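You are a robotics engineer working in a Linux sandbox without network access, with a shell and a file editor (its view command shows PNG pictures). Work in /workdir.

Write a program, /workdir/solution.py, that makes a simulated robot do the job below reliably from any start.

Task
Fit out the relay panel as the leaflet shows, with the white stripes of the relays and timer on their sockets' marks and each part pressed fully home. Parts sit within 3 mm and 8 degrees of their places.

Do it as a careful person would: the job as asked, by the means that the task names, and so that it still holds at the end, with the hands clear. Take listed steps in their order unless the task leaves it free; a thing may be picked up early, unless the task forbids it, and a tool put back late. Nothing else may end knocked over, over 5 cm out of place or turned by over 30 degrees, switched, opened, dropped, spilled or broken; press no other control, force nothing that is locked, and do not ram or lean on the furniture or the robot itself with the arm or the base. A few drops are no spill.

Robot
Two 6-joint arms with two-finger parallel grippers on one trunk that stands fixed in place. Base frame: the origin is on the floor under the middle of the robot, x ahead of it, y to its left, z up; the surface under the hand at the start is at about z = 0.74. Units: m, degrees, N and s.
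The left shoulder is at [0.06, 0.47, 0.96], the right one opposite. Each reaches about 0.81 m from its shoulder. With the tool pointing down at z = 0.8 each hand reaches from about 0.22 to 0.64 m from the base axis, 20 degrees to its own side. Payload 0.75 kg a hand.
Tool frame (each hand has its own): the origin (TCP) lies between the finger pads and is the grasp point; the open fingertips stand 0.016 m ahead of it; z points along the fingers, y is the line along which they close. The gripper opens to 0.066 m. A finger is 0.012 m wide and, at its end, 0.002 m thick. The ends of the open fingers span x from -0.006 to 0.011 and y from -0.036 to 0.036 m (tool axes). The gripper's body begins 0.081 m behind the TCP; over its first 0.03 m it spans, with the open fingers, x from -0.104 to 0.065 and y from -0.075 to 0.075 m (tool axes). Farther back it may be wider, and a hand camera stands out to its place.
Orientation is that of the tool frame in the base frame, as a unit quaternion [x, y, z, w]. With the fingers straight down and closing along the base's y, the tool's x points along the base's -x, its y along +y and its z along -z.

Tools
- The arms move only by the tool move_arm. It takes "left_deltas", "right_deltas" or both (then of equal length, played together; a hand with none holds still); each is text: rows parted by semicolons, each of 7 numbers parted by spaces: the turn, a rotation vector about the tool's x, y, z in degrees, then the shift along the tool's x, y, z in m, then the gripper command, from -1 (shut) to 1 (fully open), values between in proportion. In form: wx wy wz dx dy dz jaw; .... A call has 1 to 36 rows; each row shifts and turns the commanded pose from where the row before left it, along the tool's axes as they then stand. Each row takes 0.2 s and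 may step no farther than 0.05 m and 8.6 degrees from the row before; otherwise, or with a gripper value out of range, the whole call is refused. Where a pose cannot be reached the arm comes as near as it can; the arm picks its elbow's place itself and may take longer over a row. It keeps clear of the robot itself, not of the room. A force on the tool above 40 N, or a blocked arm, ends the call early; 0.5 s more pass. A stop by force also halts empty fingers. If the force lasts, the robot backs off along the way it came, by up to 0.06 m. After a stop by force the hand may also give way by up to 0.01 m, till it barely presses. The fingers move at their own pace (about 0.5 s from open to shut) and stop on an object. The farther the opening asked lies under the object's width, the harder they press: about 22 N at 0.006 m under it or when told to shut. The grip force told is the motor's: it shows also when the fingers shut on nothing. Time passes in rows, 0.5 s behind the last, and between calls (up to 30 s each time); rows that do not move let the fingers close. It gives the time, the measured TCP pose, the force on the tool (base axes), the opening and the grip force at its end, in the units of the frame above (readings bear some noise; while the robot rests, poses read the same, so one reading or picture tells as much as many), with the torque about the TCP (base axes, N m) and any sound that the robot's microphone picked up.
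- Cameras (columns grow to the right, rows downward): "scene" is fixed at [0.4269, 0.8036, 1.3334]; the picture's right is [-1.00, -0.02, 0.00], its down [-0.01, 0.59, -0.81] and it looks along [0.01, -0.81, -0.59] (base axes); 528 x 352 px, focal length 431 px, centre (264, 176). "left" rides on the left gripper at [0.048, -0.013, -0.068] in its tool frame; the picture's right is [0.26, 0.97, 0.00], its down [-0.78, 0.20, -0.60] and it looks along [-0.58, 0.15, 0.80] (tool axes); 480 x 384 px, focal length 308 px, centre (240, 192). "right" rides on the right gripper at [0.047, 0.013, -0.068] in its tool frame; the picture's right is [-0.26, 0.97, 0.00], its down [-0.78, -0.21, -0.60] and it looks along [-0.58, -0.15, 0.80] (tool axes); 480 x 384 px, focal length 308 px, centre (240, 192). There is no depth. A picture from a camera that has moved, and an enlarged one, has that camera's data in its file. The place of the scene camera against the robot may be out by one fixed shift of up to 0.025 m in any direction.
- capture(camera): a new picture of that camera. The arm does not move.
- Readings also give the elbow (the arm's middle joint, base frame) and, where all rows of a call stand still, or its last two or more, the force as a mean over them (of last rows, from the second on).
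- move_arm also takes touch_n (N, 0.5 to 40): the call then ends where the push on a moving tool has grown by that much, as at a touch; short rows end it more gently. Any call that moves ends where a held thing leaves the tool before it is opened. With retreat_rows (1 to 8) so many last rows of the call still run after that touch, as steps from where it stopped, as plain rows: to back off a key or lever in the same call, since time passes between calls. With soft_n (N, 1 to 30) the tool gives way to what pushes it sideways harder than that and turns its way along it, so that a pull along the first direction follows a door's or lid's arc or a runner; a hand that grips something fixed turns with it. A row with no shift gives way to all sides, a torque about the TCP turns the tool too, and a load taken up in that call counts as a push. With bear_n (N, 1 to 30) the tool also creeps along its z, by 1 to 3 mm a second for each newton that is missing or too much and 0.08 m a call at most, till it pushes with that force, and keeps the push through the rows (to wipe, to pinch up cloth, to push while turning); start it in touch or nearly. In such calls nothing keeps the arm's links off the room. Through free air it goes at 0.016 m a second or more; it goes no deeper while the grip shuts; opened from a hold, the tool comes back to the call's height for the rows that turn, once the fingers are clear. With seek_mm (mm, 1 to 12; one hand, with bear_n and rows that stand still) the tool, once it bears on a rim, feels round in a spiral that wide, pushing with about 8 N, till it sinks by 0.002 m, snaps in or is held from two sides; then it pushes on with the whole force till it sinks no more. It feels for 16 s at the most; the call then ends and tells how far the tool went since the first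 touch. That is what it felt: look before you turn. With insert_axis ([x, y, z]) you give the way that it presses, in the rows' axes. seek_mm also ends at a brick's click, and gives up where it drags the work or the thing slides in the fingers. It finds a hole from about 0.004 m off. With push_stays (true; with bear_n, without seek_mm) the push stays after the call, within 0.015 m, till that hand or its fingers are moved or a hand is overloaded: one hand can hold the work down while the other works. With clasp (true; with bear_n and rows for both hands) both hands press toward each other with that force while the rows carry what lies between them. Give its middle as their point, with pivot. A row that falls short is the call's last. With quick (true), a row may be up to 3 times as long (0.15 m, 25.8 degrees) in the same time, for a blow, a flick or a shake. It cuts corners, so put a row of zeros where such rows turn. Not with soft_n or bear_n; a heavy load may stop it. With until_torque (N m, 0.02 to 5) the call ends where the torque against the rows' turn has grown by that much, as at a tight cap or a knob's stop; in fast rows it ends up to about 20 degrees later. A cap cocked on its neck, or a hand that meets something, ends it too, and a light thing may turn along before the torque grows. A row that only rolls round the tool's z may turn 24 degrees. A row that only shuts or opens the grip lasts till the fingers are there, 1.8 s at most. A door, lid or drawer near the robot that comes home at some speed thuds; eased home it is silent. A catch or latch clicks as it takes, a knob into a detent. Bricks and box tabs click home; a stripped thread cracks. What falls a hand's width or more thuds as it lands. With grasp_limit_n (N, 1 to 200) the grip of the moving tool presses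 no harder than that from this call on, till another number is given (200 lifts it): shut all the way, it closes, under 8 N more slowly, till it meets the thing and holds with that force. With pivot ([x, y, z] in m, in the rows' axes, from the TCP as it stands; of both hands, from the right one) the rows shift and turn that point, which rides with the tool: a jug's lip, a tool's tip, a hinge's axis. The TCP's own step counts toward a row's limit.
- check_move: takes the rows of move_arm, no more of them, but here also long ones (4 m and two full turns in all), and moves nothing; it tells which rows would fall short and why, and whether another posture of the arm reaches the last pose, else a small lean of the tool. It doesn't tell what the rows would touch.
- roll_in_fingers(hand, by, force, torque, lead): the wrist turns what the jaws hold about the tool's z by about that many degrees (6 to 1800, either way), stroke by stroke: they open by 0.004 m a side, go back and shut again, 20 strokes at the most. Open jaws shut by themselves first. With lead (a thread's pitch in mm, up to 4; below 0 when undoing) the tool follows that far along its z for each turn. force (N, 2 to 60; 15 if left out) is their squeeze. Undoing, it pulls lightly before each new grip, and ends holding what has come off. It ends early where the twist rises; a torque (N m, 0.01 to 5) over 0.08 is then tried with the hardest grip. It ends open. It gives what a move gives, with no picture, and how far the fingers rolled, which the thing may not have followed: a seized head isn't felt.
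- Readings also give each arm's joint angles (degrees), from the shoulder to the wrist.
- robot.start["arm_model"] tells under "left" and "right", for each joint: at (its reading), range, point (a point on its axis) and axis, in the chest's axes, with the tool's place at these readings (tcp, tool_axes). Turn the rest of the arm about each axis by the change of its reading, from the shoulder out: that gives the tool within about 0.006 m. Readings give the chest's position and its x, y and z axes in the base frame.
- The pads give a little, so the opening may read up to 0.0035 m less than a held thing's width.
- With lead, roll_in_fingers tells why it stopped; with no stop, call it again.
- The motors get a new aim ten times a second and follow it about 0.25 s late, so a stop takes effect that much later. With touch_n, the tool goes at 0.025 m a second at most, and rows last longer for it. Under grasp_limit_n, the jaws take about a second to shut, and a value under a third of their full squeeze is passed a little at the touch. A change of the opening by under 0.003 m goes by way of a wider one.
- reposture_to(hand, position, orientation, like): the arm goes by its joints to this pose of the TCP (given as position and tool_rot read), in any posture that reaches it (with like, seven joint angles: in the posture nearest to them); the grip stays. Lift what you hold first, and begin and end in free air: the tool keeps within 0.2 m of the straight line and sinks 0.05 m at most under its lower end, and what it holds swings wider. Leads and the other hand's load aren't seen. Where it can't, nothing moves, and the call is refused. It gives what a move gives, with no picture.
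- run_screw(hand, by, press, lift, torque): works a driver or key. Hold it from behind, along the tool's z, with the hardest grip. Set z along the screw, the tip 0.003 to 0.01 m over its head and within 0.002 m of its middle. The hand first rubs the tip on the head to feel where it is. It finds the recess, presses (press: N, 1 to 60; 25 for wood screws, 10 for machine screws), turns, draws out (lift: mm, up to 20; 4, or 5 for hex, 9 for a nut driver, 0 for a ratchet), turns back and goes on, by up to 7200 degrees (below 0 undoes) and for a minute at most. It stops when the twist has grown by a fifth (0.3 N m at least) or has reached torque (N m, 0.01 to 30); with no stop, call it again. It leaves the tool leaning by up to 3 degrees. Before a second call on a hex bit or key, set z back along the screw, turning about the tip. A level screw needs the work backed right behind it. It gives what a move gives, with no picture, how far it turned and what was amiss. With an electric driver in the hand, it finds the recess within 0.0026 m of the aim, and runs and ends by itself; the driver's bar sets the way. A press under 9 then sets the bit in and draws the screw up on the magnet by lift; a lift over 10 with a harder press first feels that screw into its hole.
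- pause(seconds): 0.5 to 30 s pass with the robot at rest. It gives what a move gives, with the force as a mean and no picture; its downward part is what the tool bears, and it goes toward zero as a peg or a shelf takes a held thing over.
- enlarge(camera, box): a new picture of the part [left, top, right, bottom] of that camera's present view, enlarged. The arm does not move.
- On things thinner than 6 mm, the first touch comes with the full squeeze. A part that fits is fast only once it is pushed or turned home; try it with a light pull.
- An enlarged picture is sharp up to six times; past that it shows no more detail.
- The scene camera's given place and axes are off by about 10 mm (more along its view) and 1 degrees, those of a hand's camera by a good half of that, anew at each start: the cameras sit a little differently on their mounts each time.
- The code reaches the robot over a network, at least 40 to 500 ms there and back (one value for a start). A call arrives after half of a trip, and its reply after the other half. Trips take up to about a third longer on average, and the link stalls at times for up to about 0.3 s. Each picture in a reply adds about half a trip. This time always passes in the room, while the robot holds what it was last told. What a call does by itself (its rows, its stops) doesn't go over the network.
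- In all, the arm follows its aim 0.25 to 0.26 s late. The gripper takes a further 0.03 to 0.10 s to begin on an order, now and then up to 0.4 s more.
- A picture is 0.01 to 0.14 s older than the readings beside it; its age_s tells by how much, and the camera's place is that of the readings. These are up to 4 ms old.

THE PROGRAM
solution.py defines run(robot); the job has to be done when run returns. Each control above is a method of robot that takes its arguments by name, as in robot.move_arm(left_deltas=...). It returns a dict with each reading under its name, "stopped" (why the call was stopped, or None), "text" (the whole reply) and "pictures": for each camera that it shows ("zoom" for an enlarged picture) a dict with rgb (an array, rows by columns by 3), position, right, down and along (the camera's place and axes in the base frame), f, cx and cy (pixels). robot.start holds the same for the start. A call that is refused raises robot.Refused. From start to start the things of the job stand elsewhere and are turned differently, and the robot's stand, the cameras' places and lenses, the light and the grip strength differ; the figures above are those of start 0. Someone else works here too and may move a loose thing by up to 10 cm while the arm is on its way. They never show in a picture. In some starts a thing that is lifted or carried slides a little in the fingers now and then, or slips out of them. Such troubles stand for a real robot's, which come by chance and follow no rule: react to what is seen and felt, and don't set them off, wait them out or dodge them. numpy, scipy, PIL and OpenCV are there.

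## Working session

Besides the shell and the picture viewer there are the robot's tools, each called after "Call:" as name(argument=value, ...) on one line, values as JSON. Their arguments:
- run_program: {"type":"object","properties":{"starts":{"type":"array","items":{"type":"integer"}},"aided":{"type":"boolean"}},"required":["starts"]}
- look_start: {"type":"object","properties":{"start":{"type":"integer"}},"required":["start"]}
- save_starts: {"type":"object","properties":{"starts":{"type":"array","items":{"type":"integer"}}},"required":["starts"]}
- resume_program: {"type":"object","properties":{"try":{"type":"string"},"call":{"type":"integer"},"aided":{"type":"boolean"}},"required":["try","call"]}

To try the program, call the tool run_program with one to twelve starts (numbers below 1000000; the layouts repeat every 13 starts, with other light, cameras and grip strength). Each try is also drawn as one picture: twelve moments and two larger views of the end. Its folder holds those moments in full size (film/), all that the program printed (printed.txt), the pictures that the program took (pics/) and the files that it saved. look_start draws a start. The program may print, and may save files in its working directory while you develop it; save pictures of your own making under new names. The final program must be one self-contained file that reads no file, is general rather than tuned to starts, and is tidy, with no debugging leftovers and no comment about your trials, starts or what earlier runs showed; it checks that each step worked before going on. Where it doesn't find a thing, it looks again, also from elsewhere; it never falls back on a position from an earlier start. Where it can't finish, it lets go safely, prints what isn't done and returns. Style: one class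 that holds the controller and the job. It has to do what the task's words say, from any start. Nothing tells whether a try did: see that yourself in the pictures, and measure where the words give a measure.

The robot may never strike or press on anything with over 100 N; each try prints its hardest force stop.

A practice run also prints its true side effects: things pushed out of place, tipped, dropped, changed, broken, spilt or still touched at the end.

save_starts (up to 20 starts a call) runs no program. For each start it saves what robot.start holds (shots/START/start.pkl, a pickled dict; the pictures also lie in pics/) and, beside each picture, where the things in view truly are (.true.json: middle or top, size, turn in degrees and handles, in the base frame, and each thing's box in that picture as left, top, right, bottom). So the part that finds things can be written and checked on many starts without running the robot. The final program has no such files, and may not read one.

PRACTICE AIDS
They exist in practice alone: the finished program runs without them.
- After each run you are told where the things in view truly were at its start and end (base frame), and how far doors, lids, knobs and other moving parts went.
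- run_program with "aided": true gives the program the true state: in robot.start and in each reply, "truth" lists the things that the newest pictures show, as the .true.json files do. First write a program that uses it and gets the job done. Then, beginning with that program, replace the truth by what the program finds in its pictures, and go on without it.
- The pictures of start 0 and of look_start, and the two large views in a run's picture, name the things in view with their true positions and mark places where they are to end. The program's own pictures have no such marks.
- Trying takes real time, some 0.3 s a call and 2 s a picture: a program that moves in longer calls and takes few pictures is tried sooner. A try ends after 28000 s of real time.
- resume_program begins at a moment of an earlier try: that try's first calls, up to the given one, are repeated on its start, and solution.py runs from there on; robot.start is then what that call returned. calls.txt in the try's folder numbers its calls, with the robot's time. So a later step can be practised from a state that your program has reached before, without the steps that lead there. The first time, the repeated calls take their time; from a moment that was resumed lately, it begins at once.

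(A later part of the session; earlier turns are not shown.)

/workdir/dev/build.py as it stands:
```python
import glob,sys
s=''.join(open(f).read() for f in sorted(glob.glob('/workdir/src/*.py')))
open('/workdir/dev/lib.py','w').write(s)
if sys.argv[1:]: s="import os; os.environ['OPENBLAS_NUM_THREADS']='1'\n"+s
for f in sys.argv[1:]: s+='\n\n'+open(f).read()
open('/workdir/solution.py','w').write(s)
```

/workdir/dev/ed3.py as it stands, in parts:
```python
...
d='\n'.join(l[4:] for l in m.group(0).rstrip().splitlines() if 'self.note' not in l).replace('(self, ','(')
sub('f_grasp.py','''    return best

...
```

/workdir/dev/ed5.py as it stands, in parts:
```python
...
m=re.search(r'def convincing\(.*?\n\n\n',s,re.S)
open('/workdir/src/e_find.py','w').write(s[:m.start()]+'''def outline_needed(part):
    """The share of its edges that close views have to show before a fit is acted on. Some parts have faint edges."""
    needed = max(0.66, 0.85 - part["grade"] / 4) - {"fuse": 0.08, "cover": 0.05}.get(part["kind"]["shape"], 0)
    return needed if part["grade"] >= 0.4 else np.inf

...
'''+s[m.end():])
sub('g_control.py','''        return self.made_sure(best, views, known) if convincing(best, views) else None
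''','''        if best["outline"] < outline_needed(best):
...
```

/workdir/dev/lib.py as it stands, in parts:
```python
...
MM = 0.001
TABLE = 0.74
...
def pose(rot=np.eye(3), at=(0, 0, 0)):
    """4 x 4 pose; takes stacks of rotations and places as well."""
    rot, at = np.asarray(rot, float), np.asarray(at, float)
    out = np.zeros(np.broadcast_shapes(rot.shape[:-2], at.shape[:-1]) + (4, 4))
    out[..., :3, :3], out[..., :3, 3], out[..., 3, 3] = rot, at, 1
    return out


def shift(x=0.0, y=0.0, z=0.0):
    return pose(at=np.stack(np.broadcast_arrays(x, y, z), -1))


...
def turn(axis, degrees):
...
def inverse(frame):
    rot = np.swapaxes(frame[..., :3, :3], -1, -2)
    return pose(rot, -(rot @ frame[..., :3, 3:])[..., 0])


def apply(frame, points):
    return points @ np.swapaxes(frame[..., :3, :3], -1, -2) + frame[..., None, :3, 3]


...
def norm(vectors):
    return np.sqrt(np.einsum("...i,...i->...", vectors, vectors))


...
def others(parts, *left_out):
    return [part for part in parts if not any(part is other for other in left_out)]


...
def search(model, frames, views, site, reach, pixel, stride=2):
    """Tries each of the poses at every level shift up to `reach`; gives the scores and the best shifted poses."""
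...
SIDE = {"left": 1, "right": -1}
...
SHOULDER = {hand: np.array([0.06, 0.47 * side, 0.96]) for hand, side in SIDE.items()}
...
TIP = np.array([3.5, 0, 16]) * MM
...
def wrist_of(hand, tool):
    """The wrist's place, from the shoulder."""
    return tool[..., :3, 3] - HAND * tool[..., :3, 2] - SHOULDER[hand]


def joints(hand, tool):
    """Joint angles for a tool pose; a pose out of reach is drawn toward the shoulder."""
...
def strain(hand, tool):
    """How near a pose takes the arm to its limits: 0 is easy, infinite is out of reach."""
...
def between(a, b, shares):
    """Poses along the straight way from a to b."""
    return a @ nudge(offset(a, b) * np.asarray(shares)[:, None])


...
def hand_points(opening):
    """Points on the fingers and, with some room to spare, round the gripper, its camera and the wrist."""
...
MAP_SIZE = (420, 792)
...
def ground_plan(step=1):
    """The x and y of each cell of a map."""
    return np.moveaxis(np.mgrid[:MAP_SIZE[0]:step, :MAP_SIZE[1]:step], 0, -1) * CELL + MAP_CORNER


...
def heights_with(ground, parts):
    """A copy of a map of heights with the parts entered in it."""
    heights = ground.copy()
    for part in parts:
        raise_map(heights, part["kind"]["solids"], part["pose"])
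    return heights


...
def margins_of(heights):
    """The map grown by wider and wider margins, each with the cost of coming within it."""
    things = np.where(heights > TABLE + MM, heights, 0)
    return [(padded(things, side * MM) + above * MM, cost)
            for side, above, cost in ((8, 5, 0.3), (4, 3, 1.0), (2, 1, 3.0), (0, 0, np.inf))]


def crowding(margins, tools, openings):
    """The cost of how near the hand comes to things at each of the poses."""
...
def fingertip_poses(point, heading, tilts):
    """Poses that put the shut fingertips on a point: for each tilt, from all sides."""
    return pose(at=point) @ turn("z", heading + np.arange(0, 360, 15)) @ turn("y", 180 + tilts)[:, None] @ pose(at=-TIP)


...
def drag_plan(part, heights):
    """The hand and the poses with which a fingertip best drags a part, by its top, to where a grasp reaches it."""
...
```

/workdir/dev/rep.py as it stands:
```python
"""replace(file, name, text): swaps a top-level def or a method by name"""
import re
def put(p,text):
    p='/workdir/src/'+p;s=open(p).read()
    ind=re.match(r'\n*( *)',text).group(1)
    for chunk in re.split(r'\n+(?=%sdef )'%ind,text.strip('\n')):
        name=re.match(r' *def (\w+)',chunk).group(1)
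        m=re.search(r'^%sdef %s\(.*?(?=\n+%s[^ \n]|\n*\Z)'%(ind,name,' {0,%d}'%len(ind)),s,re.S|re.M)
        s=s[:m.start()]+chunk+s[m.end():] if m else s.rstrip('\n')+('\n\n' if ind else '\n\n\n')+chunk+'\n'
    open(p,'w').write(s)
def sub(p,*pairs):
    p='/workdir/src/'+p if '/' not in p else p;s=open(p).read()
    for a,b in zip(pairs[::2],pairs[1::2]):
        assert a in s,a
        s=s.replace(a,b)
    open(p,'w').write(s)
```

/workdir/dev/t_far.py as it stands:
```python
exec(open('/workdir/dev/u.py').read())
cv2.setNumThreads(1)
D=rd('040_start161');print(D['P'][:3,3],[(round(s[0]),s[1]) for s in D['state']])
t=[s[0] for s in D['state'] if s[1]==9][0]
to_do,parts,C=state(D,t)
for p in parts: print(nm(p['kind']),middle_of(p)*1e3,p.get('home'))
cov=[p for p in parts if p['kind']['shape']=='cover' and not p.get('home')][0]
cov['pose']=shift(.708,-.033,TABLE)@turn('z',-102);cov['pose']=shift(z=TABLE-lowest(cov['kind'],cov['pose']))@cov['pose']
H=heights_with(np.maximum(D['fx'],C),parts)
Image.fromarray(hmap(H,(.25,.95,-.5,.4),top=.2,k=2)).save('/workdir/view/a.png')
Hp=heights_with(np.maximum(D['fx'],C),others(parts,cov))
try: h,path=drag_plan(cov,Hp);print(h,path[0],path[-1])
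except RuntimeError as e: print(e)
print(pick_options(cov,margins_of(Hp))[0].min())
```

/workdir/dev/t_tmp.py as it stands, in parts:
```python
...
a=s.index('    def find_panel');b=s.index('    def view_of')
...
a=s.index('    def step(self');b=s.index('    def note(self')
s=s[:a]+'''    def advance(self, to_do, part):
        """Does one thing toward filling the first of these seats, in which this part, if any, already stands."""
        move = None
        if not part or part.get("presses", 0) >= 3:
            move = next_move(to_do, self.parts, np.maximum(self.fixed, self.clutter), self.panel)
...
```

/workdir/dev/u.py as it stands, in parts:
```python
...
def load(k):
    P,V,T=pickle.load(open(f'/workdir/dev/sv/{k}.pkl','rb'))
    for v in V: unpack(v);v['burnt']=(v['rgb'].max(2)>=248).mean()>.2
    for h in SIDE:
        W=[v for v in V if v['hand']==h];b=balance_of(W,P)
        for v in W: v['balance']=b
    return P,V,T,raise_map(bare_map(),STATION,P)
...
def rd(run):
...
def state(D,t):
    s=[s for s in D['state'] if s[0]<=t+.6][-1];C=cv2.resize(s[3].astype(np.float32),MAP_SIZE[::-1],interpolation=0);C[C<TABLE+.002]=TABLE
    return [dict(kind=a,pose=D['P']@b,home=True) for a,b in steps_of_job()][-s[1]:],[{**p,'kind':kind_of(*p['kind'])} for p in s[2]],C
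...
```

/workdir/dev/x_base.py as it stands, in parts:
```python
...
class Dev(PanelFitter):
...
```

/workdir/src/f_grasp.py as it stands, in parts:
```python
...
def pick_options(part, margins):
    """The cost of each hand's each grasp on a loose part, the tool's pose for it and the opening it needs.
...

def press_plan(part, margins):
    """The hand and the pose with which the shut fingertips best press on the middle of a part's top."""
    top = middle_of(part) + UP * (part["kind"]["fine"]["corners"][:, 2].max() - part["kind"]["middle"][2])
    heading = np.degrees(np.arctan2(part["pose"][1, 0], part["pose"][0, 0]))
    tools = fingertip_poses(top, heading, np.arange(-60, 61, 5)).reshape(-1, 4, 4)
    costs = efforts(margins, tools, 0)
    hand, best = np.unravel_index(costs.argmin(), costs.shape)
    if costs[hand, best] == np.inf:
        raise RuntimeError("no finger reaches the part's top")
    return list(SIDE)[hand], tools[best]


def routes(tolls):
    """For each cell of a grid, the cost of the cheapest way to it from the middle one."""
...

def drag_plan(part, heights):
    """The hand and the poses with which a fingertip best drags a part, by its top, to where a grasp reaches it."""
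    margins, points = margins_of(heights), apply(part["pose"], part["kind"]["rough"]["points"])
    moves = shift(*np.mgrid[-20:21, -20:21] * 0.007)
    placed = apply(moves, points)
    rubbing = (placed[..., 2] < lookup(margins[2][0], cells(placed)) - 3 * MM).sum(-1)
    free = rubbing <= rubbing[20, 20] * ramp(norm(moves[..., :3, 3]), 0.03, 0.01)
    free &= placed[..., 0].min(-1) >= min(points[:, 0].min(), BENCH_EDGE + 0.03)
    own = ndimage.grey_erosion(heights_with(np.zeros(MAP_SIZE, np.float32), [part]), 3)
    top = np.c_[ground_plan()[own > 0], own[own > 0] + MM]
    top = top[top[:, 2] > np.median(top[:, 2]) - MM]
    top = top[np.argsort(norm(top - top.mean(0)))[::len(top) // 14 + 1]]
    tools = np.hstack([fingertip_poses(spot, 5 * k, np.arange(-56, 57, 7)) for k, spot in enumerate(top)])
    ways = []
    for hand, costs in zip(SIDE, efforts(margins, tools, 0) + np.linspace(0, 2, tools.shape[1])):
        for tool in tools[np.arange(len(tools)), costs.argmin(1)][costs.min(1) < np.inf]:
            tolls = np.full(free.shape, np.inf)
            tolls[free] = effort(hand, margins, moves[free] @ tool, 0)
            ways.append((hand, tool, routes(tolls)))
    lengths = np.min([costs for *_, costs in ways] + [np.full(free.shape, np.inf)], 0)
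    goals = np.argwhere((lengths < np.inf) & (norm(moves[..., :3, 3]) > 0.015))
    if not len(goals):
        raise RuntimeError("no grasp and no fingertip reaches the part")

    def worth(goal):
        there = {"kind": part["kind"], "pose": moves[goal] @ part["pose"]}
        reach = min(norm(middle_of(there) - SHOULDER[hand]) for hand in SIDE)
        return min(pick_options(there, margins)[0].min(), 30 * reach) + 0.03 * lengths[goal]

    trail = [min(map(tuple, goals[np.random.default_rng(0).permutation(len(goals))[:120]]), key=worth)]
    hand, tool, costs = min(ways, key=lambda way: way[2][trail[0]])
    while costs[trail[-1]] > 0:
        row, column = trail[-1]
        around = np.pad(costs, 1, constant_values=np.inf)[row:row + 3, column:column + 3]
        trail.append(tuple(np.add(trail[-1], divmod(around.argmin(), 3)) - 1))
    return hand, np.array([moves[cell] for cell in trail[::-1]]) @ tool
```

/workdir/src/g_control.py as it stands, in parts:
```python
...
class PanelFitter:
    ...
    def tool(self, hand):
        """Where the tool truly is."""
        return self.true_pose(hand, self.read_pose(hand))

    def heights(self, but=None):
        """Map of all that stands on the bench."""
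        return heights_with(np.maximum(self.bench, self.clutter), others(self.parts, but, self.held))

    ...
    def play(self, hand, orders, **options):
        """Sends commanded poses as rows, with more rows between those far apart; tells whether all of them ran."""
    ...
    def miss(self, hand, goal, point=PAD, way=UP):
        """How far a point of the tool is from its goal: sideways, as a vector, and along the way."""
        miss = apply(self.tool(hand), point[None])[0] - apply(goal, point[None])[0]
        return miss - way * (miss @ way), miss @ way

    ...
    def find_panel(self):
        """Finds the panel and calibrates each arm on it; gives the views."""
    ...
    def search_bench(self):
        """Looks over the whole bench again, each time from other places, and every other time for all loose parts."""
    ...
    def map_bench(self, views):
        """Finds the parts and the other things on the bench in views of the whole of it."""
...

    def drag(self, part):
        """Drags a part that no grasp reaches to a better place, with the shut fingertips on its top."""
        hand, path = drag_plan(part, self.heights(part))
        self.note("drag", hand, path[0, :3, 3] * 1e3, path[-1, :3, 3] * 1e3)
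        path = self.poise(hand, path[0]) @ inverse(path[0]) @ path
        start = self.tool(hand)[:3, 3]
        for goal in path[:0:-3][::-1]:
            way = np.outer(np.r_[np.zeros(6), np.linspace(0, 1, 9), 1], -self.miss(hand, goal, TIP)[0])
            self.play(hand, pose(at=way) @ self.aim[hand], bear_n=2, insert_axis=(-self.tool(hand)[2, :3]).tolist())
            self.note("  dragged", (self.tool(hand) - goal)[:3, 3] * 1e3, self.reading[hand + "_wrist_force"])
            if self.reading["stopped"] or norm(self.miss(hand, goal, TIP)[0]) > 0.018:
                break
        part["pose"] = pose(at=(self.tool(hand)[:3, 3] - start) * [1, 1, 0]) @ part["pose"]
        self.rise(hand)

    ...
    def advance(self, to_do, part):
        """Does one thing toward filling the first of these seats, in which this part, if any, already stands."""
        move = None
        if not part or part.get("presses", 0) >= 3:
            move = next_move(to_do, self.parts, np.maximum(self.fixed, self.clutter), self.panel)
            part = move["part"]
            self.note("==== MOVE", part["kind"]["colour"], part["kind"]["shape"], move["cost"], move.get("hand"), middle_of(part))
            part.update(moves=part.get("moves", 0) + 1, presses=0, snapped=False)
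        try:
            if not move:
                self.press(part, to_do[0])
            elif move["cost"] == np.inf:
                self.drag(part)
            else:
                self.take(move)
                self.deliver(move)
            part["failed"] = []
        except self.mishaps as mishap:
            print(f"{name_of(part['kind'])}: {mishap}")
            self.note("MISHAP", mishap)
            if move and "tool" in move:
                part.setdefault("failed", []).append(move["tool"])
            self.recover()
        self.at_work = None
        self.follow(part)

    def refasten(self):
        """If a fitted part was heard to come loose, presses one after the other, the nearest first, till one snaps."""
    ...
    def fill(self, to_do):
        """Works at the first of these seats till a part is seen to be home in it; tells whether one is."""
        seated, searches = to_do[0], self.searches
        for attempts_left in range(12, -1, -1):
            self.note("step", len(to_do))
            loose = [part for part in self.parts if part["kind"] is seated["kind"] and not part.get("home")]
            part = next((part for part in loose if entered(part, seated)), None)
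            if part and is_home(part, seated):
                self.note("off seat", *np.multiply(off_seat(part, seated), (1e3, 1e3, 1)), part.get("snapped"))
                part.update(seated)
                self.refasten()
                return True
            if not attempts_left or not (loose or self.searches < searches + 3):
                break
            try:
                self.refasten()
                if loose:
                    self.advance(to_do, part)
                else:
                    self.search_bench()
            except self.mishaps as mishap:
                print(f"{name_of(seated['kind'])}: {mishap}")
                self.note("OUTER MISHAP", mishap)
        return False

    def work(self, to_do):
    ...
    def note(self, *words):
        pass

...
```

View /workdir/view/a.png

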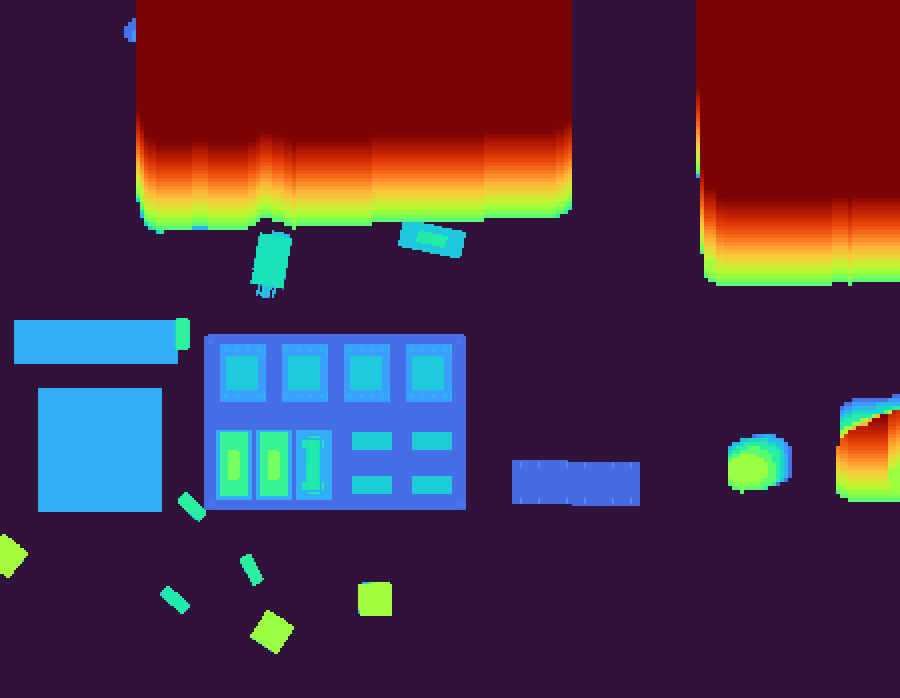

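```bash
cd /workdir; cat >> dev/t_far.py <<'E'
for at in ((.708,-.033),(.702,-.029)):
  cov['pose']=shift(*at,TABLE)@turn('z',-102)
  part=cov;margins=margins_of(Hp)
  own = ndimage.grey_erosion(heights_with(np.zeros(MAP_SIZE, np.float32), [part]), 3)
  top = np.c_[ground_plan()[own > 0], own[own > 0] + MM]
  tilts=np.arange(-80,81,4)
  tools=np.hstack([fingertip_poses(spot,5*k,tilts) for k,spot in enumerate(top[::2])])
  print(at,tools.shape)
  for i,tl in enumerate(tilts):
    if abs(tl)<40: continue
    T=tools[i];w=norm(wrist_of('right',T));s=strain('right',T);ok=s<np.inf
    c=crowding(margins,T[ok],np.zeros(ok.sum())) if ok.any() else np.array([np.inf])
    call=crowding(margins,T[w<.62],np.zeros((w<.62).sum())) if (w<.62).any() else np.array([])
    print(tl,'minwrist %.4f'%w.min(),ok.sum(),'crowd',c.min(),'free minwrist',(w[w<.62][call<np.inf].min().round(4) if (call<np.inf).any() else None),'lowest',apply(T[w.argmin()],hand_points(0))[:,2].min().round(3))
E
python3 dev/t_far.py | tail -46
```

```text
(0.708, -0.033) (41, 4128, 4, 4)
-80 minwrist 0.5647 0 crowd inf free minwrist None lowest 0.712
-76 minwrist 0.5641 0 crowd inf free minwrist None lowest 0.718
-72 minwrist 0.5649 0 crowd inf free minwrist None lowest 0.725
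-68 minwrist 0.5672 0 crowd inf free minwrist 0.5848 lowest 0.731
-64 minwrist 0.5709 0 crowd inf free minwrist 0.5888 lowest 0.738
-60 minwrist 0.5760 0 crowd inf free minwrist 0.576 lowest 0.745
-56 minwrist 0.5824 0 crowd inf free minwrist 0.5824 lowest 0.753
-52 minwrist 0.5900 0 crowd inf free minwrist 0.59 lowest 0.76
-48 minwrist 0.5988 0 crowd inf free minwrist 0.5988 lowest 0.76
-44 minwrist 0.6086 0 crowd inf free minwrist 0.6086 lowest 0.76
-40 minwrist 0.6193 0 crowd inf free minwrist 0.6193 lowest 0.761
40 minwrist 0.6142 0 crowd inf free minwrist 0.6142 lowest 0.761
44 minwrist 0.6039 0 crowd inf free minwrist 0.6039 lowest 0.76
48 minwrist 0.5946 0 crowd inf free minwrist 0.5946 lowest 0.75
52 minwrist 0.5863 0 crowd inf free minwrist 0.6049 lowest 0.738
56 minwrist 0.5793 0 crowd inf free minwrist None lowest 0.725
60 minwrist 0.5735 0 crowd inf free minwrist None lowest 0.713
64 minwrist 0.5691 0 crowd inf free minwrist None lowest 0.701
68 minwrist 0.5660 0 crowd inf free minwrist None lowest 0.69
72 minwrist 0.5644 0 crowd inf free minwrist None lowest 0.679
76 minwrist 0.5642 0 crowd inf free minwrist None lowest 0.668
80 minwrist 0.5654 0 crowd inf free minwrist None lowest 0.657
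(0.702, -0.029) (41, 4128, 4, 4)
-80 minwrist 0.5621 0 crowd inf free minwrist None lowest 0.712
-76 minwrist 0.5615 0 crowd inf free minwrist None lowest 0.718
-72 minwrist 0.5623 0 crowd inf free minwrist None lowest 0.725
-68 minwrist 0.5646 0 crowd inf free minwrist 0.5818 lowest 0.731
-64 minwrist 0.5683 0 crowd inf free minwrist 0.5858 lowest 0.738
-60 minwrist 0.5734 0 crowd inf free minwrist 0.5734 lowest 0.745
-56 minwrist 0.5797 0 crowd inf free minwrist 0.5797 lowest 0.753
-52 minwrist 0.5873 0 crowd inf free minwrist 0.5873 lowest 0.76
-48 minwrist 0.5961 0 crowd inf free minwrist 0.5961 lowest 0.76
-44 minwrist 0.6059 0 crowd inf free minwrist 0.6059 lowest 0.76
-40 minwrist 0.6166 0 crowd inf free minwrist 0.6166 lowest 0.761
40 minwrist 0.6115 0 crowd inf free minwrist 0.6115 lowest 0.761
44 minwrist 0.6012 0 crowd inf free minwrist 0.6012 lowest 0.76
48 minwrist 0.5919 0 crowd inf free minwrist 0.5919 lowest 0.75
52 minwrist 0.5836 0 crowd inf free minwrist 0.6019 lowest 0.738
56 minwrist 0.5766 0 crowd inf free minwrist None lowest 0.725
60 minwrist 0.5708 0 crowd inf free minwrist None lowest 0.713
64 minwrist 0.5664 0 crowd inf free minwrist None lowest 0.701
68 minwrist 0.5634 0 crowd inf free minwrist None lowest 0.69
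72 minwrist 0.5618 0 crowd inf free minwrist None lowest 0.679
76 minwrist 0.5616 0 crowd inf free minwrist None lowest 0.668
80 minwrist 0.5629 0 crowd inf free minwrist None lowest 0.657
```

```bash
cd /workdir; cat >> dev/t_far.py <<'E'
print('----')
for i,tl in enumerate(tilts):
    if not 44<=abs(tl)<=64: continue
    T=tools[i];w=norm(wrist_of('right',T));J=joints('right',T);ok=w<.6
    if ok.any(): k=np.flatnonzero(ok)[J[ok,1].argmin()];print(tl,J[k],w[k].round(4),apply(T[k],TIP[None])*1e3)
st=pickle.load(open(glob.glob('/workdir/shots/5/start.pkl')[0],'rb'));print(st['arm_model']['right'])
E
python3 dev/t_far.py | sed -n '/^----/,$p'
```

```text
----
-64 [  34.84   68.64   51.77 -134.76    6.14  137.05] 0.5683 [[686.  -54.  764.3]]
-60 [ 34.78  68.63  48.91 -58.49   4.86  60.79] 0.5734 [[686.  -54.  764.3]]
-56 [ 34.71  69.22  44.99 -21.69  10.62  24.  ] 0.5797 [[686.  -54.  764.3]]
-52 [ 34.64  70.59  39.63 -11.76  18.22  14.05] 0.5873 [[686.  -54.  764.3]]
-48 [34.56 73.26 31.84 -7.44 27.18  9.68] 0.5961 [[686.  -54.  764.3]]
48 [  34.6    71.8    35.89   -8.22   24.63 -169.44] 0.5919 [[686.  -54.  764.3]]
52 [  34.67   69.83   42.34  -13.21   16.33 -164.43] 0.5836 [[686.  -54.  764.3]]
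56 [  34.75   68.86   46.96  -25.55    9.15 -152.07] 0.5766 [[686.  -54.  764.3]]
60 [  34.81   68.57   50.36  -74.47    4.32 -103.16] 0.5708 [[686.  -54.  764.3]]
64 [  34.87   68.82   52.79 -141.5     7.04  -36.15] 0.5664 [[686.  -54.  764.3]]
{'at': [-38.27, 1.79, 0.0, 88.86, -0.06, 91.02, -38.17], 'range': [[-175.0, 175.0], [-104.0, 70.0], [0.0, 0.0], [2.0, 178.0], [-175.0, 175.0], [-105.0, 126.0], [-175.0, 175.0]], 'point': [[0.06, -0.47, -0.048], [0.06, -0.47, 0.0], [0.06, -0.47, 0.0], [0.1141, -0.5127, 0.298], [0.2711, -0.6365, 0.2958], [0.3496, -0.6984, 0.2946], [0.3471, -0.6966, 0.1899]], 'axis': [[0.0, 0.0, 1.0], [0.6193, 0.7851, 0.0], [0.0, 0.0, 0.0], [0.6193, 0.7851, 0.0], [0.7851, -0.6193, -0.0112], [0.6193, 0.7851, -0.001], [-0.0234, 0.0172, -0.9996]], 'slides': [False, False, False, False, False, False, False], 'tcp': [0.345, -0.695, 0.095], 'tool_axes': [[-0.9997, 0.0023, 0.0226], [0.0027, 0.9998, 0.0172], [-0.0226, 0.0172, -0.9996]]}
```

```bash
cd /workdir; cat > dev/t_moved.py <<'E'
exec(open('/workdir/dev/u.py').read())
import re
for f in sorted(glob.glob('/workdir/runs/0[34]*/log.txt')):
    L=open(f).read().splitlines();last=None
    for i,l in enumerate(L):
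        if '==== MOVE' in l: last=l
        if "isn't where" in l and last:
            w=last.split();a=np.array(re.search(r'\[(.*?)\]',last).group(1).split(),float)
            nx=next((m for m in L[i:] if '==== MOVE' in m and m.split()[3:5]==w[3:5]),None)
            if nx:
                b=np.array(re.search(r'\[(.*?)\]',nx).group(1).split(),float)
                if norm(a-b)>15: print(f.split('/')[3],w[0],w[3],w[4],a[:2].round(),b[:2].round(),'d',round(norm(a-b)),'dir',round(np.degrees(np.arctan2(*(b-a)[1::-1]))),'reach',*[round(min(norm(p[:2]-SHOULDER[h][:2]*1e3) for h in SIDE)) for p in (a,b)])
E
python3 dev/t_moved.py; ls -d runs/0[34]*/log.txt | wc -l
```

```text
030_start84 539 green fuse [331.  34.] [269.  98.] d 90 dir 134 reach 514 427
030_start85 454 red fuse [ 627. -112.] [ 619. -164.] d 53 dir -99 reach 671 637
035_start102 510 green fuse [379.   2.] [323.  67.] d 86 dir 131 reach 567 481
035_start103 1236 blue plug [457. 152.] [482. 161.] d 27 dir 19 reach 508 523
035_start104 1887 orange relay [378. 159.] [361. 154.] d 17 dir -165 reach 445 436
035_start108 826 grey cover [349.  13.] [394.  49.] d 58 dir 38 reach 540 537
035_start97 671 grey cover [295. -39.] [350. -85.] d 73 dir -40 reach 491 482
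036_start110 947 grey cover [617. -60.] [543. -79.] d 76 dir -165 reach 692 621
036_start118 1601 grey relay [333.  28.] [354.  97.] d 74 dir 73 reach 519 475
036_start118 1757 blue relay [425.   1.] [285.  75.] d 159 dir 152 reach 594 455
037_start122 952 grey cover [634. -76.] [699. -62.] d 66 dir 12 reach 696 758
040_start166 1278 blue relay [703. 200.] [608. 282.] d 127 dir 139 reach 697 579
75
```

```bash
cd /workdir; grep -h "OUTER" runs/03[5-9]*/log.txt runs/04*/log.txt | cut -c1-150 | head; echo; grep -c " drag " runs/03[5-9]*/log.txt runs/04*/log.txt | grep -v ":0"; grep -A12 " drag " runs/037_start122/log.txt | cut -c1-150 | grep -v settle | head -50; cat src/e_plan.py | sed -n 1,86p | grep -n "def " ; grep -n -A8 "^def is_home" src/*.py; grep -n -A4 "^def ramp\|^def pose\|^def turn\|^def shift\|^def apply" src/a_geom.py
```

```text
657 OUTER MISHAP the arm fell short

runs/035_start105/log.txt:1
runs/036_start112/log.txt:1
runs/036_start118/log.txt:2
runs/037_start122/log.txt:2
runs/037_start131/log.txt:1
runs/038_start144/log.txt:1
runs/038_start157/log.txt:1
1042 drag right [684. -90. 774.2] [ 628. -139. 774.2]
1059 stop None []
1059 dragged [ 0.9 3.5 -9.2] [3.3, 0.7, -0.1]
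1063 stop None []
1063 dragged [ 5.1 10.9 -17.8] [6.1, 5.8, 3.5]
1067 stop None []
1067 dragged [ -2.3 3.8 -18.2] [8.1, 7.6, 2.2]
1093 inspect [129, 130] greC g 0.02 o 0.24 moved [21.3 18. 19.7] 114 err [-40.1 -29.1 17.6] tilt 0 83 yaw -171.00 130 
1099 aligned 131 0.76 [ 0.5 -0.7 -0.1 -0.2 -0.2 -0.1]
1112 aligned 132 0.75 [-0.6 -1.3 0.3 -0.3 0.2 -0. ]
--
1155 drag right [683.8 -96.2 771.8] [ 620.8 -159.2 771.8]
1170 aligned 138 0.42 [ 1. -1.9 1.6 0.4 -0.7 0. ]
1177 stop None []
1177 dragged [ -1.3 5. -17.7] [5.1, 2.0, -1.8]
1181 stop None []
1181 dragged [ 3.8 8.5 -12.6] [6.6, 4.8, 3.3]
1185 stop None []
1185 dragged [ 1.8 -0.5 -11. ] [5.1, 4.6, 1.9]
1202 inspect [139, 140] greC g 0.11 o 0.29 moved [28.3 24.6 11.3] 137 err [-13.4 -31.8 14.9] tilt 90 119 yaw 20.00 -67 
1215 aligned 141 0.76 [ 1.4 0.1 1.4 0.1 -0.2 -0.1]
1226 aligned 142 0.75 [-0.6 -1.4 0.1 -0.3 0.2 -0. ]
9:def viewing_poses(hand, point, distance):
20:def sight_lines(tools, point):
25:def survey_poses(hand, panel):
42:def in_sight(eyes, points, heights, blockers=()):
53:def lookout(hand, now, points, heights, clutter, shun, elevation, distances, busy=None):
79:def hover_pose(hand, tool, heights):
src/e_find.py:309:def is_home(part, seated):
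src/e_find.py-310-    """Whether a part that has entered its seat is right down in it, by sight and by its snap or by pressing."""
src/e_find.py-311-    _, height, degrees = off_seat(part, seated)
src/e_find.py-312-    if part.get("presses"):
src/e_find.py-313-        return degrees < 7 and height < (0.002 if part.get("snapped") else 0.0014)
src/e_find.py-314-    return degrees < 7 and height < 0.001 and part.get("snapped")
25:def pose(rot=np.eye(3), at=(0, 0, 0)):
26-    """4 x 4 pose; takes stacks of rotations and places as well."""
27-    rot, at = np.asarray(rot, float), np.asarray(at, float)
28-    out = np.zeros(np.broadcast_shapes(rot.shape[:-2], at.shape[:-1]) + (4, 4))
29-    out[..., :3, :3], out[..., :3, 3], out[..., 3, 3] = rot, at, 1
--
33:def shift(x=0.0, y=0.0, z=0.0):
34-    return pose(at=np.stack(np.broadcast_arrays(x, y, z), -1))
35-
36-
37-def spin(vector):
--
42:def turn(axis, degrees):
43-    angle = np.radians(degrees)
44-    a, b = {"x": (1, 2), "y": (2, 0), "z": (0, 1)}[axis]
45-    out = np.tile(np.eye(4), np.shape(angle) + (1, 1))
46-    out[..., a, a] = out[..., b, b] = np.cos(angle)
--
60:def apply(frame, points):
61-    return points @ np.swapaxes(frame[..., :3, :3], -1, -2) + frame[..., None, :3, 3]
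62-
63-
64-def combined(*stacks):
```

```bash
cd /workdir; cp -r src keep/src041 2>/dev/null; cat > /tmp/p.py <<'E'
exec(open('/workdir/dev/rep.py').read())
sub('f_grasp.py','''def press_plan(part, margins):''','''def outstretched(hand, points):
    """Poses that put the shut fingertips on the points with the wrist all but straight, and which ones are reached."""
    x, y, _ = (points - SHOULDER[hand]).T
    tools = pose(at=points) @ turn("z", np.degrees(np.arctan2(y, x)))
    tools = tools[:, None] @ turn("y", np.arange(116, 156)) @ pose(at=-TIP)
    angles = joints(hand, tools)
    best = np.arange(len(points)), np.abs(angles[..., 4] * np.cos(np.radians(angles[..., 3])) - 11).argmin(1)
    return tools[best], (angles[best][:, 1] < 70.4) & (norm(wrist_of(hand, tools[best])) < 0.597)


def press_plan(part, margins):''',
'''    top = top[np.argsort(norm(top - top.mean(0)))[::len(top) // 14 + 1]]
    tools = np.hstack([fingertip_poses(spot, 5 * k, np.arange(-56, 57, 7)) for k, spot in enumerate(top)])
''','''    top = top[np.argsort(norm(top - top.mean(0)))]
    tools = np.hstack([fingertip_poses(spot, 5 * k, np.arange(-56, 57, 7))
                       for k, spot in enumerate(top[::len(top) // 14 + 1])])
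''',
'''            ways.append((hand, tool, routes(tolls)))
''','''            ways.append((hand, moves @ tool, routes(tolls)))
        starts, reached = outstretched(hand, top)
        for spot in top[reached & (crowding(margins, starts, np.zeros(len(top))) < np.inf)][:1]:
            poses, tolls = moves.copy(), np.full(free.shape, np.inf)
            poses[free], reached = outstretched(hand, moves[free][:, :3, 3] + spot)
            tolls[free] = np.where(reached, 6, np.inf) + crowding(margins, poses[free], np.zeros(free.sum()))
            ways.append((hand, poses, routes(tolls)))
''',
'''    hand, tool, costs = min(ways, key''','''    hand, poses, costs = min(ways, key''',
'''np.array([moves[cell] for cell in trail[::-1]]) @ tool''','''np.array([poses[cell] for cell in trail[::-1]])''')
sub('g_control.py','''        start = self.tool(hand)[:3, 3]
        for goal in path[:0:-3][::-1]:
            way = np.outer(np.r_[np.zeros(6), np.linspace(0, 1, 9), 1], -self.miss(hand, goal, TIP)[0])
            self.play(hand, pose(at=way) @ self.aim[hand], bear_n=2, insert_axis=(-self.tool(hand)[2, :3]).tolist())
''','''        start, goals = self.tool(hand)[:3, 3], path[:0:-3][::-1]
        for last, goal in zip([path[0], *goals], goals):
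            tilted = self.aim[hand] @ pose((inverse(last) @ goal)[:3, :3], TIP) @ pose(at=-TIP)
            way = between(self.aim[hand], pose(at=-self.miss(hand, goal, TIP)[0]) @ tilted,
                          np.r_[np.zeros(6), np.linspace(0, 1, 9), 1])
            self.play(hand, way, bear_n=2, insert_axis=(-self.tool(hand)[2, :3]).tolist())
''')
E
python3 /tmp/p.py
cat > dev/t_far2.py <<'E'
exec(open('/workdir/dev/u.py').read())
cv2.setNumThreads(1)
new=drag_plan;src=open('/workdir/keep/src040/f_grasp.py').read();exec(src[src.index('def drag_plan'):]);old=drag_plan
D=rd('040_start161')
to_do,parts,C=state(D,1139)
cov=[p for p in parts if p['kind']['shape']=='cover' and not p.get('home')][0]
Hp=heights_with(np.maximum(D['fx'],C),others(parts,cov))
for at in ((.708,-.033),(.702,-.029),(.7,-.06),(.7,-.01),(.68,0),(.66,0)):
  cov['pose']=shift(*at,TABLE)@turn('z',-102)
  print(at,'pick',pick_options(cov,margins_of(Hp))[0].min())
  for f in old,new:
    t=time.time()
    try: h,path=f(cov,Hp);print('  ',h,apply(path[[0,-1]],TIP[None]).ravel()*1e3,joints(h,path[[0,-1]])[:,[1,4]].ravel(),'then',pick_options({**cov,'pose':pose(at=(apply(path[-1],TIP[None])-apply(path[0],TIP[None]))[0])@cov['pose']},margins_of(Hp))[0].min().round(1),'%.1fs'%(time.time()-t))
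    except RuntimeError as e: print('  ',e)
E
python3 dev/t_far2.py
```

```text
(0.708, -0.033) pick inf
   no grasp and no fingertip reaches the part
   right [ 692.   -56.   764.3  608.  -140.   764.3] [70.31 11.   48.57 11.04] then 1.1 1.2s
(0.702, -0.029) pick inf
   no grasp and no fingertip reaches the part
   right [ 688.   -50.   764.3  583.  -155.   764.3] [70.31 10.99 44.58 11.33] then 0.5 1.3s
(0.7, -0.06) pick inf
   right [ 694.   -84.   764.3  638.  -196.   764.3] [68.54 21.41 49.11 14.72] then 0.9 0.9s
   right [ 694.   -84.   764.3  631.  -203.   764.3] [68.54 21.41 47.88 15.27] then 0.8 1.6s
(0.7, -0.01) pick inf
   no grasp and no fingertip reaches the part
   no grasp and no fingertip reaches the part
(0.68, 0) pick inf
   no grasp and no fingertip reaches the part
   right [666.  -20.  764.3 617.  -90.  764.3] [70.08 10.74 53.75 10.46] then 2.1 1.3s
(0.66, 0) pick inf
   left [654.   24.  764.3 633.   -4.  764.3] [68.81 20.71 69.3  21.72] then 4.1 0.1s
   left [658.    8.  776.4 644.   71.  776.4] [68.71 11.76 57.97 11.42] then 1.9 1.2s
```

```bash
cd /workdir; cat > /tmp/p.py <<'E'
exec(open('/workdir/dev/rep.py').read())
sub('g_control.py','''tells whether one is."""
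        seated, searches = to_do[0], self.searches
''','''tells whether one is.

        Where there is no part for it, or no way to go on, the bench is looked over again.
        """
        seated, searches, stuck = to_do[0], self.searches, False
''',
'''            if not attempts_left or not (loose or self.searches < searches + 3):
                break
            try:
                self.refasten()
                if loose:
                    self.advance(to_do, part)
                else:
                    self.search_bench()
''','''            look_again, stuck = stuck or not loose, False
            if not attempts_left or (look_again and self.searches >= searches + 3):
                break
            try:
                self.refasten()
                if look_again:
                    self.search_bench()
                else:
                    self.advance(to_do, part)
''',
'''                self.note("OUTER MISHAP", mishap)
''','''                self.note("OUTER MISHAP", mishap)
                stuck = True
''',
'''    def drag(self, part):
        """Drags a part that no grasp reaches to a better place, with the shut fingertips on its top."""
        hand, path = drag_plan(part, self.heights(part))
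''','''    def drag(self, part, hand, path):
        """Drags a part that no grasp reaches to a better place, with the shut fingertips on its top."""
''',
'''presses=0, snapped=False)
''','''presses=0, snapped=False)
            if move["cost"] == np.inf:
                move["drag"] = drag_plan(part, self.heights(part))
''',
'''            elif move["cost"] == np.inf:
                self.drag(part)
''','''            elif "drag" in move:
                self.drag(part, *move["drag"])
''')
E
python3 /tmp/p.py
cat > dev/x_174.py <<'E'
class Started:
    def __init__(s,robot):
        s.r=robot;s.start=dict(robot.pause(seconds=0.5));s.start['pictures']={h:robot.capture(camera=h)['pictures'][h] for h in SIDE}
    def __getattr__(s,n): return getattr(s.r,n)
def run(robot):
    s=Dev(Started(robot))
    try:
        V=s.find_panel();s.parts=[dict(p) for p in s.seats[:5]];s.latched=5
        s.map_bench(V);s.note('filled',s.fill(s.seats[5:]))
    except Exception: s.note([l for l in traceback.format_exc().splitlines() if 'File' in l][-4:],traceback.format_exc().splitlines()[-1])
E
python3 dev/build.py dev/x_base.py dev/x_174.py
```

```text
(no output)
```

Call:
resume_program(try="041_start174", call=572, aided=true)

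```text
start 174: the program ran to its end; ended at 2663 s after 447 calls; force stops 0; side effects: none; picture: runs/042_start174/film.png
truly, at the start (base frame, m): blue topped relay middle [0.322, 0.125, 0.772], turned 57.0 degrees; orange relay middle [0.354, 0.022, 0.772], turned 92.0 degrees; blue topped relay middle [0.397, 0.39, 0.772], turned 51.0 degrees; grey timer middle [0.688, 0.125, 0.756], turned 177.0 degrees; green fuse middle [0.648, -0.148, 0.747], turned -70.0 degrees; green fuse middle [0.564, -0.107, 0.747], turned 65.0 degrees; red fuse middle [0.428, -0.045, 0.752], turned 104.0 degrees; clear fuse cover middle [0.563, -0.179, 0.758], turned 102.0 degrees; clear fuse cover middle [0.641, -0.079, 0.758], turned 178.0 degrees; clear fuse cover middle [0.544, -0.255, 0.758], turned 167.0 degrees; red link plug middle [0.618, 0.214, 0.762], turned 0.0 degrees; yellow link plug middle [0.383, 0.144, 0.759], turned 27.0 degrees; blue link plug middle [0.446, 0.204, 0.759], turned 46.0 degrees; black link plug middle [0.353, 0.223, 0.759], turned 50.0 degrees
truly, at the end (base frame, m): blue topped relay middle [0.322, 0.125, 0.772], turned 57.0 degrees; blue topped relay middle [0.397, 0.39, 0.772], turned 51.0 degrees; grey timer middle [0.688, 0.125, 0.756], turned 177.0 degrees; red fuse middle [0.489, 0.082, 0.77], turned -90.0 degrees; clear fuse cover middle [0.488, 0.122, 0.776], turned -90.0 degrees; clear fuse cover middle [0.713, -0.033, 0.758], turned 174.0 degrees; clear fuse cover middle [0.488, 0.162, 0.776], turned 90.0 degrees; red link plug middle [0.618, 0.214, 0.762], turned 0.0 degrees; yellow link plug middle [0.383, 0.144, 0.759], turned 27.0 degrees; blue link plug middle [0.446, 0.204, 0.759], turned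 46.0 degrees; black link plug middle [0.353, 0.223, 0.759], turned 50.0 degrees; leaflet middle [0.825, 0.04, 0.873], turned -88.0 degrees; blue work shirt middle [0.516, 0.623, 0.784], its own corners (two of the hem, then the upper outer ends) [[0.423, 0.615, 0.744], [0.527, 0.642, 0.742], [0.436, 0.494, 0.752], [0.448, 0.682, 0.741]], the middle of its top edge [0.627, 0.591, 0.744], 12% lying open
fuse cover: no grasp and no fingertip reaches the part
```

```bash
cd /workdir; grep -v "aligned\|sight" runs/042_start174/log.txt | cut -c1-170 | awk '/==== MOVE/{f=1} f' | head -90; grep -c . runs/042_start174/log.txt
```

```text
1785 ==== MOVE grey cover inf None [702.7 -29.7 758. ] call 133 cpu 77 real 383
1785 drag right [678.6 -56.3 776.4] [ 597.3 -138.1 779. ]
1797 settle [-3.5 -0.5 0. ] -1.02 [-0.1 0.6 -0.1]
1798 settle [-1.6 0.5 0. ] -1.27 [-0.1 0.4 -0.1]
1799 settle [0.3 0.6 0. ] -0.65 [-0.1 0.3 -0.1]
1801 stop None ['right hand out of reach, approached as far as the arm can: row 6 (row 6: joint 2 at its end (1 is at the shoulder); short by 0.0 m and 0.0 degrees)']
1801 dragged [21.8 21.2 2.7] [2.3, 1.9, 3.3]
1821 inspect [54, 55] greC g 1.17 o 0.77 moved [-2.9 -1.2 -0.6] 0 err [-0.8 -1.3 -0.6] tilt 0 0 yaw 168.00 167 
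1821 ==== MOVE grey cover inf None [701.1 -30.7 757.4] call 149 cpu 80 real 407
1821 drag right [676.6 -54.3 775.8] [ 595.3 -136.2 778.3]
1832 settle [-0.5 -4. 0. ] -2.04 [0.3 0.7 0.1]
1834 settle [ 0.5 -1.5 0. ] -1.08 [ 0.1 0.3 -0.1]
1834 settle [-0.1 0.4 0. ] -1.78 [ 0.2 0.3 -0. ]
1836 stop None ['right hand out of reach, approached as far as the arm can: row 5 (row 5: joint 2 at its end (1 is at the shoulder); short by 0.0 m and 0.0 degrees)']
1836 dragged [20.6 20.7 -0.9] [-0.2, -0.5, 2.4]
1860 inspect [57, 58] greC g 1.21 o 0.80 moved [ 3.5 2.4 -0.4] 1 err [ 1.2 0.9 -0.9] tilt 0 0 yaw 169.00 168 
1860 ==== MOVE grey cover inf None [705.1 -28.5 757.1] call 165 cpu 82 real 431
1860 drag right [680.6 -60.2 775.6] [ 599.3 -142.1 778.1]
1869 settle [-1.5 -2.4 0. ] -1.15 [0.1 0.6 0. ]
1870 settle [ 0.9 -0.9 0. ] 0.20 [ 0.1 0.2 -0.1]
1871 settle [ 0.9 -0. 0. ] -0.47 [ 0. 0.1 -0.1]
1872 stop None ['right hand out of reach, approached as far as the arm can: row 6 (row 6: joint 2 at its end (1 is at the shoulder); short by 0.0 m and 0.0 degrees)']
1872 dragged [22.1 21.6 3.6] [-0.8, -0.7, 2.9]
1891 inspect [60, 61] greC g 1.25 o 0.79 moved [-1.4 -4.6 0.3] 0 err [ 0.8 -2.4 -0.6] tilt 0 0 yaw 169.00 168 
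1891 ==== MOVE grey cover inf None [704.7 -31.8 757.4] call 180 cpu 85 real 457
1891 drag right [680.6 -60.2 775.8] [ 599.3 -142.1 778.3]
1906 settle [ 0. -1.3 0. ] 0.30 [0.1 0.3 0.2]
1907 settle [ 0.5 -1.1 0. ] -0.51 [0.2 0.4 0.1]
1911 stop None []
1911 dragged [ -3. 3.5 -19.3] [8.6, 6.0, -1.5]
1914 stop None []
1914 dragged [ 2.7 9.8 -19.7] [8.4, 6.2, 2.3]
1918 stop None []
1918 dragged [ -1.8 4.4 -20. ] [8.1, 7.0, 3.3]
1922 stop None []
1922 dragged [ -0.7 2.2 -20.3] [7.2, 6.9, 3.5]
1939 inspect [63, 64] greC g 0.03 o 0.13 moved [-2.5 3.3 0.3] 9 err [-85.2 -77.7 -0.4] tilt 0 0 yaw 170.00 178 
1986 pass False 8 ['greycover']
2008 inspect [70, 71] greC g 1.23 o 0.79 moved [ 0.9 -0.9 0.4] 0 err [ 0.7 -1.8 -0.8] tilt 0 0 yaw 170.00 169 
2008 pass True 3 []
2008 pass False 16 []
2008 pass True 6 []
2008 ==== MOVE grey cover inf None [705.6 -31.2 757.2] call 220 cpu 92 real 569
2008 drag right [680.6 -60.2 775.6] [ 599.3 -142.1 778.1]
2023 settle [-0.1 -2.2 0. ] -1.84 [0.2 0.6 0.2]
2024 settle [ 0.1 -2.3 0. ] -1.74 [0.2 0.6 0.3]
2025 settle [ 0.4 -0.8 0. ] -1.03 [0.3 0.5 0.2]
2027 stop None ['right hand out of reach, approached as far as the arm can: row 7 (row 7: joint 2 at its end (1 is at the shoulder); short by 0.0 m and 0.0 degrees)']
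2027 dragged [22. 21. 3.6] [-1.4, -0.7, 3.0]
2041 inspect [73, 74] greC g 1.23 o 0.79 moved [-1.4 -0.6 -0.7] 0 err [ 0.7 -1.1 -1.4] tilt 0 0 yaw 170.00 169 
2041 ==== MOVE grey cover inf None [705.6 -30.5 756.6] call 235 cpu 95 real 597
2041 drag right [680.6 -60.2 775. ] [ 599.3 -142.1 777.5]
2056 settle [-0.9 -3.2 0. ] -2.45 [0. 0.3 0. ]
2057 settle [ 0.2 -0.5 0. ] -0.65 [0.1 0.3 0.2]
2061 stop None []
2061 dragged [ -1.8 4.9 -18.7] [7.6, 5.7, -0.4]
2065 stop None []
2065 dragged [ 0.9 8.6 -19. ] [8.2, 7.4, 2.9]
2069 stop None []
2069 dragged [ -1.2 4.9 -19.2] [7.4, 7.5, 2.9]
2072 stop None []
2072 dragged [ -1.3 1.8 -19.4] [6.1, 5.2, 3.0]
2090 inspect [76, 77] greC g 0.03 o 0.14 moved [-4.3 3.8 1.5] 7 err [-86.5 -76.9 0.1] tilt 0 0 yaw 171.00 176 
2135 pass False 8 ['greycover']
2157 inspect [83, 84] greC g 1.15 o 0.77 moved [ 1.1 -0.5 -1.5] 0 err [-0.5 -1.7 -1.7] tilt 0 0 yaw 171.00 170 
2157 pass True 3 []
2157 pass False 16 []
2157 pass True 6 []
2157 ==== MOVE grey cover inf None [704.4 -31.1 756.3] call 273 cpu 104 real 674
2157 drag right [680.6 -60.2 774.7] [ 599.3 -142.1 777.2]
2169 settle [-1.6 -1.8 0. ] -0.36 [0. 0.5 0.4]
2170 settle [ 0.7 -0.2 0. ] 0.71 [-0. 0.1 0.3]
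2173 stop None []
2173 dragged [ -1.9 3.8 -18.2] [4.0, 2.3, -0.6]
2177 stop None []
2177 dragged [ 1.5 8.3 -18.7] [8.6, 6.7, 2.0]
2181 stop None []
2181 dragged [ -2.4 2.7 -18.9] [7.0, 6.0, 3.0]
2185 stop None []
2185 dragged [ 0.1 2.4 -18.9] [7.5, 6.9, 3.9]
2199 inspect [86, 87] greC g 0.03 o 0.15 moved [-1.2 3. 1.1] 7 err [-83.6 -78. -0.6] tilt 0 0 yaw 171.00 178 
2244 pass False 8 ['greycover']
2244 pass True 3 ['greycover']
2244 pass False 16 ['greycover']
2284 inspect [93, 94] greC g 1.16 o 0.77 moved [ 1.1 -0.5 -1.3] 0 err [-0.3 -1. -1.5] tilt 0 0 yaw 171.00 171 
2284 pass True 6 []
2284 ==== MOVE grey cover inf None [704.6 -30.3 756.5] call 309 cpu 130 real 802
2284 drag right [680.6 -60.2 774.8] [ 599.3 -142.1 777.4]
2295 settle [-1.2 -2.2 0. ] -1.82 [-0.1 0.7 0.3]
2296 settle [-0.2 -1.5 0. ] -0.98 [0.1 0.3 0.3]
210
```

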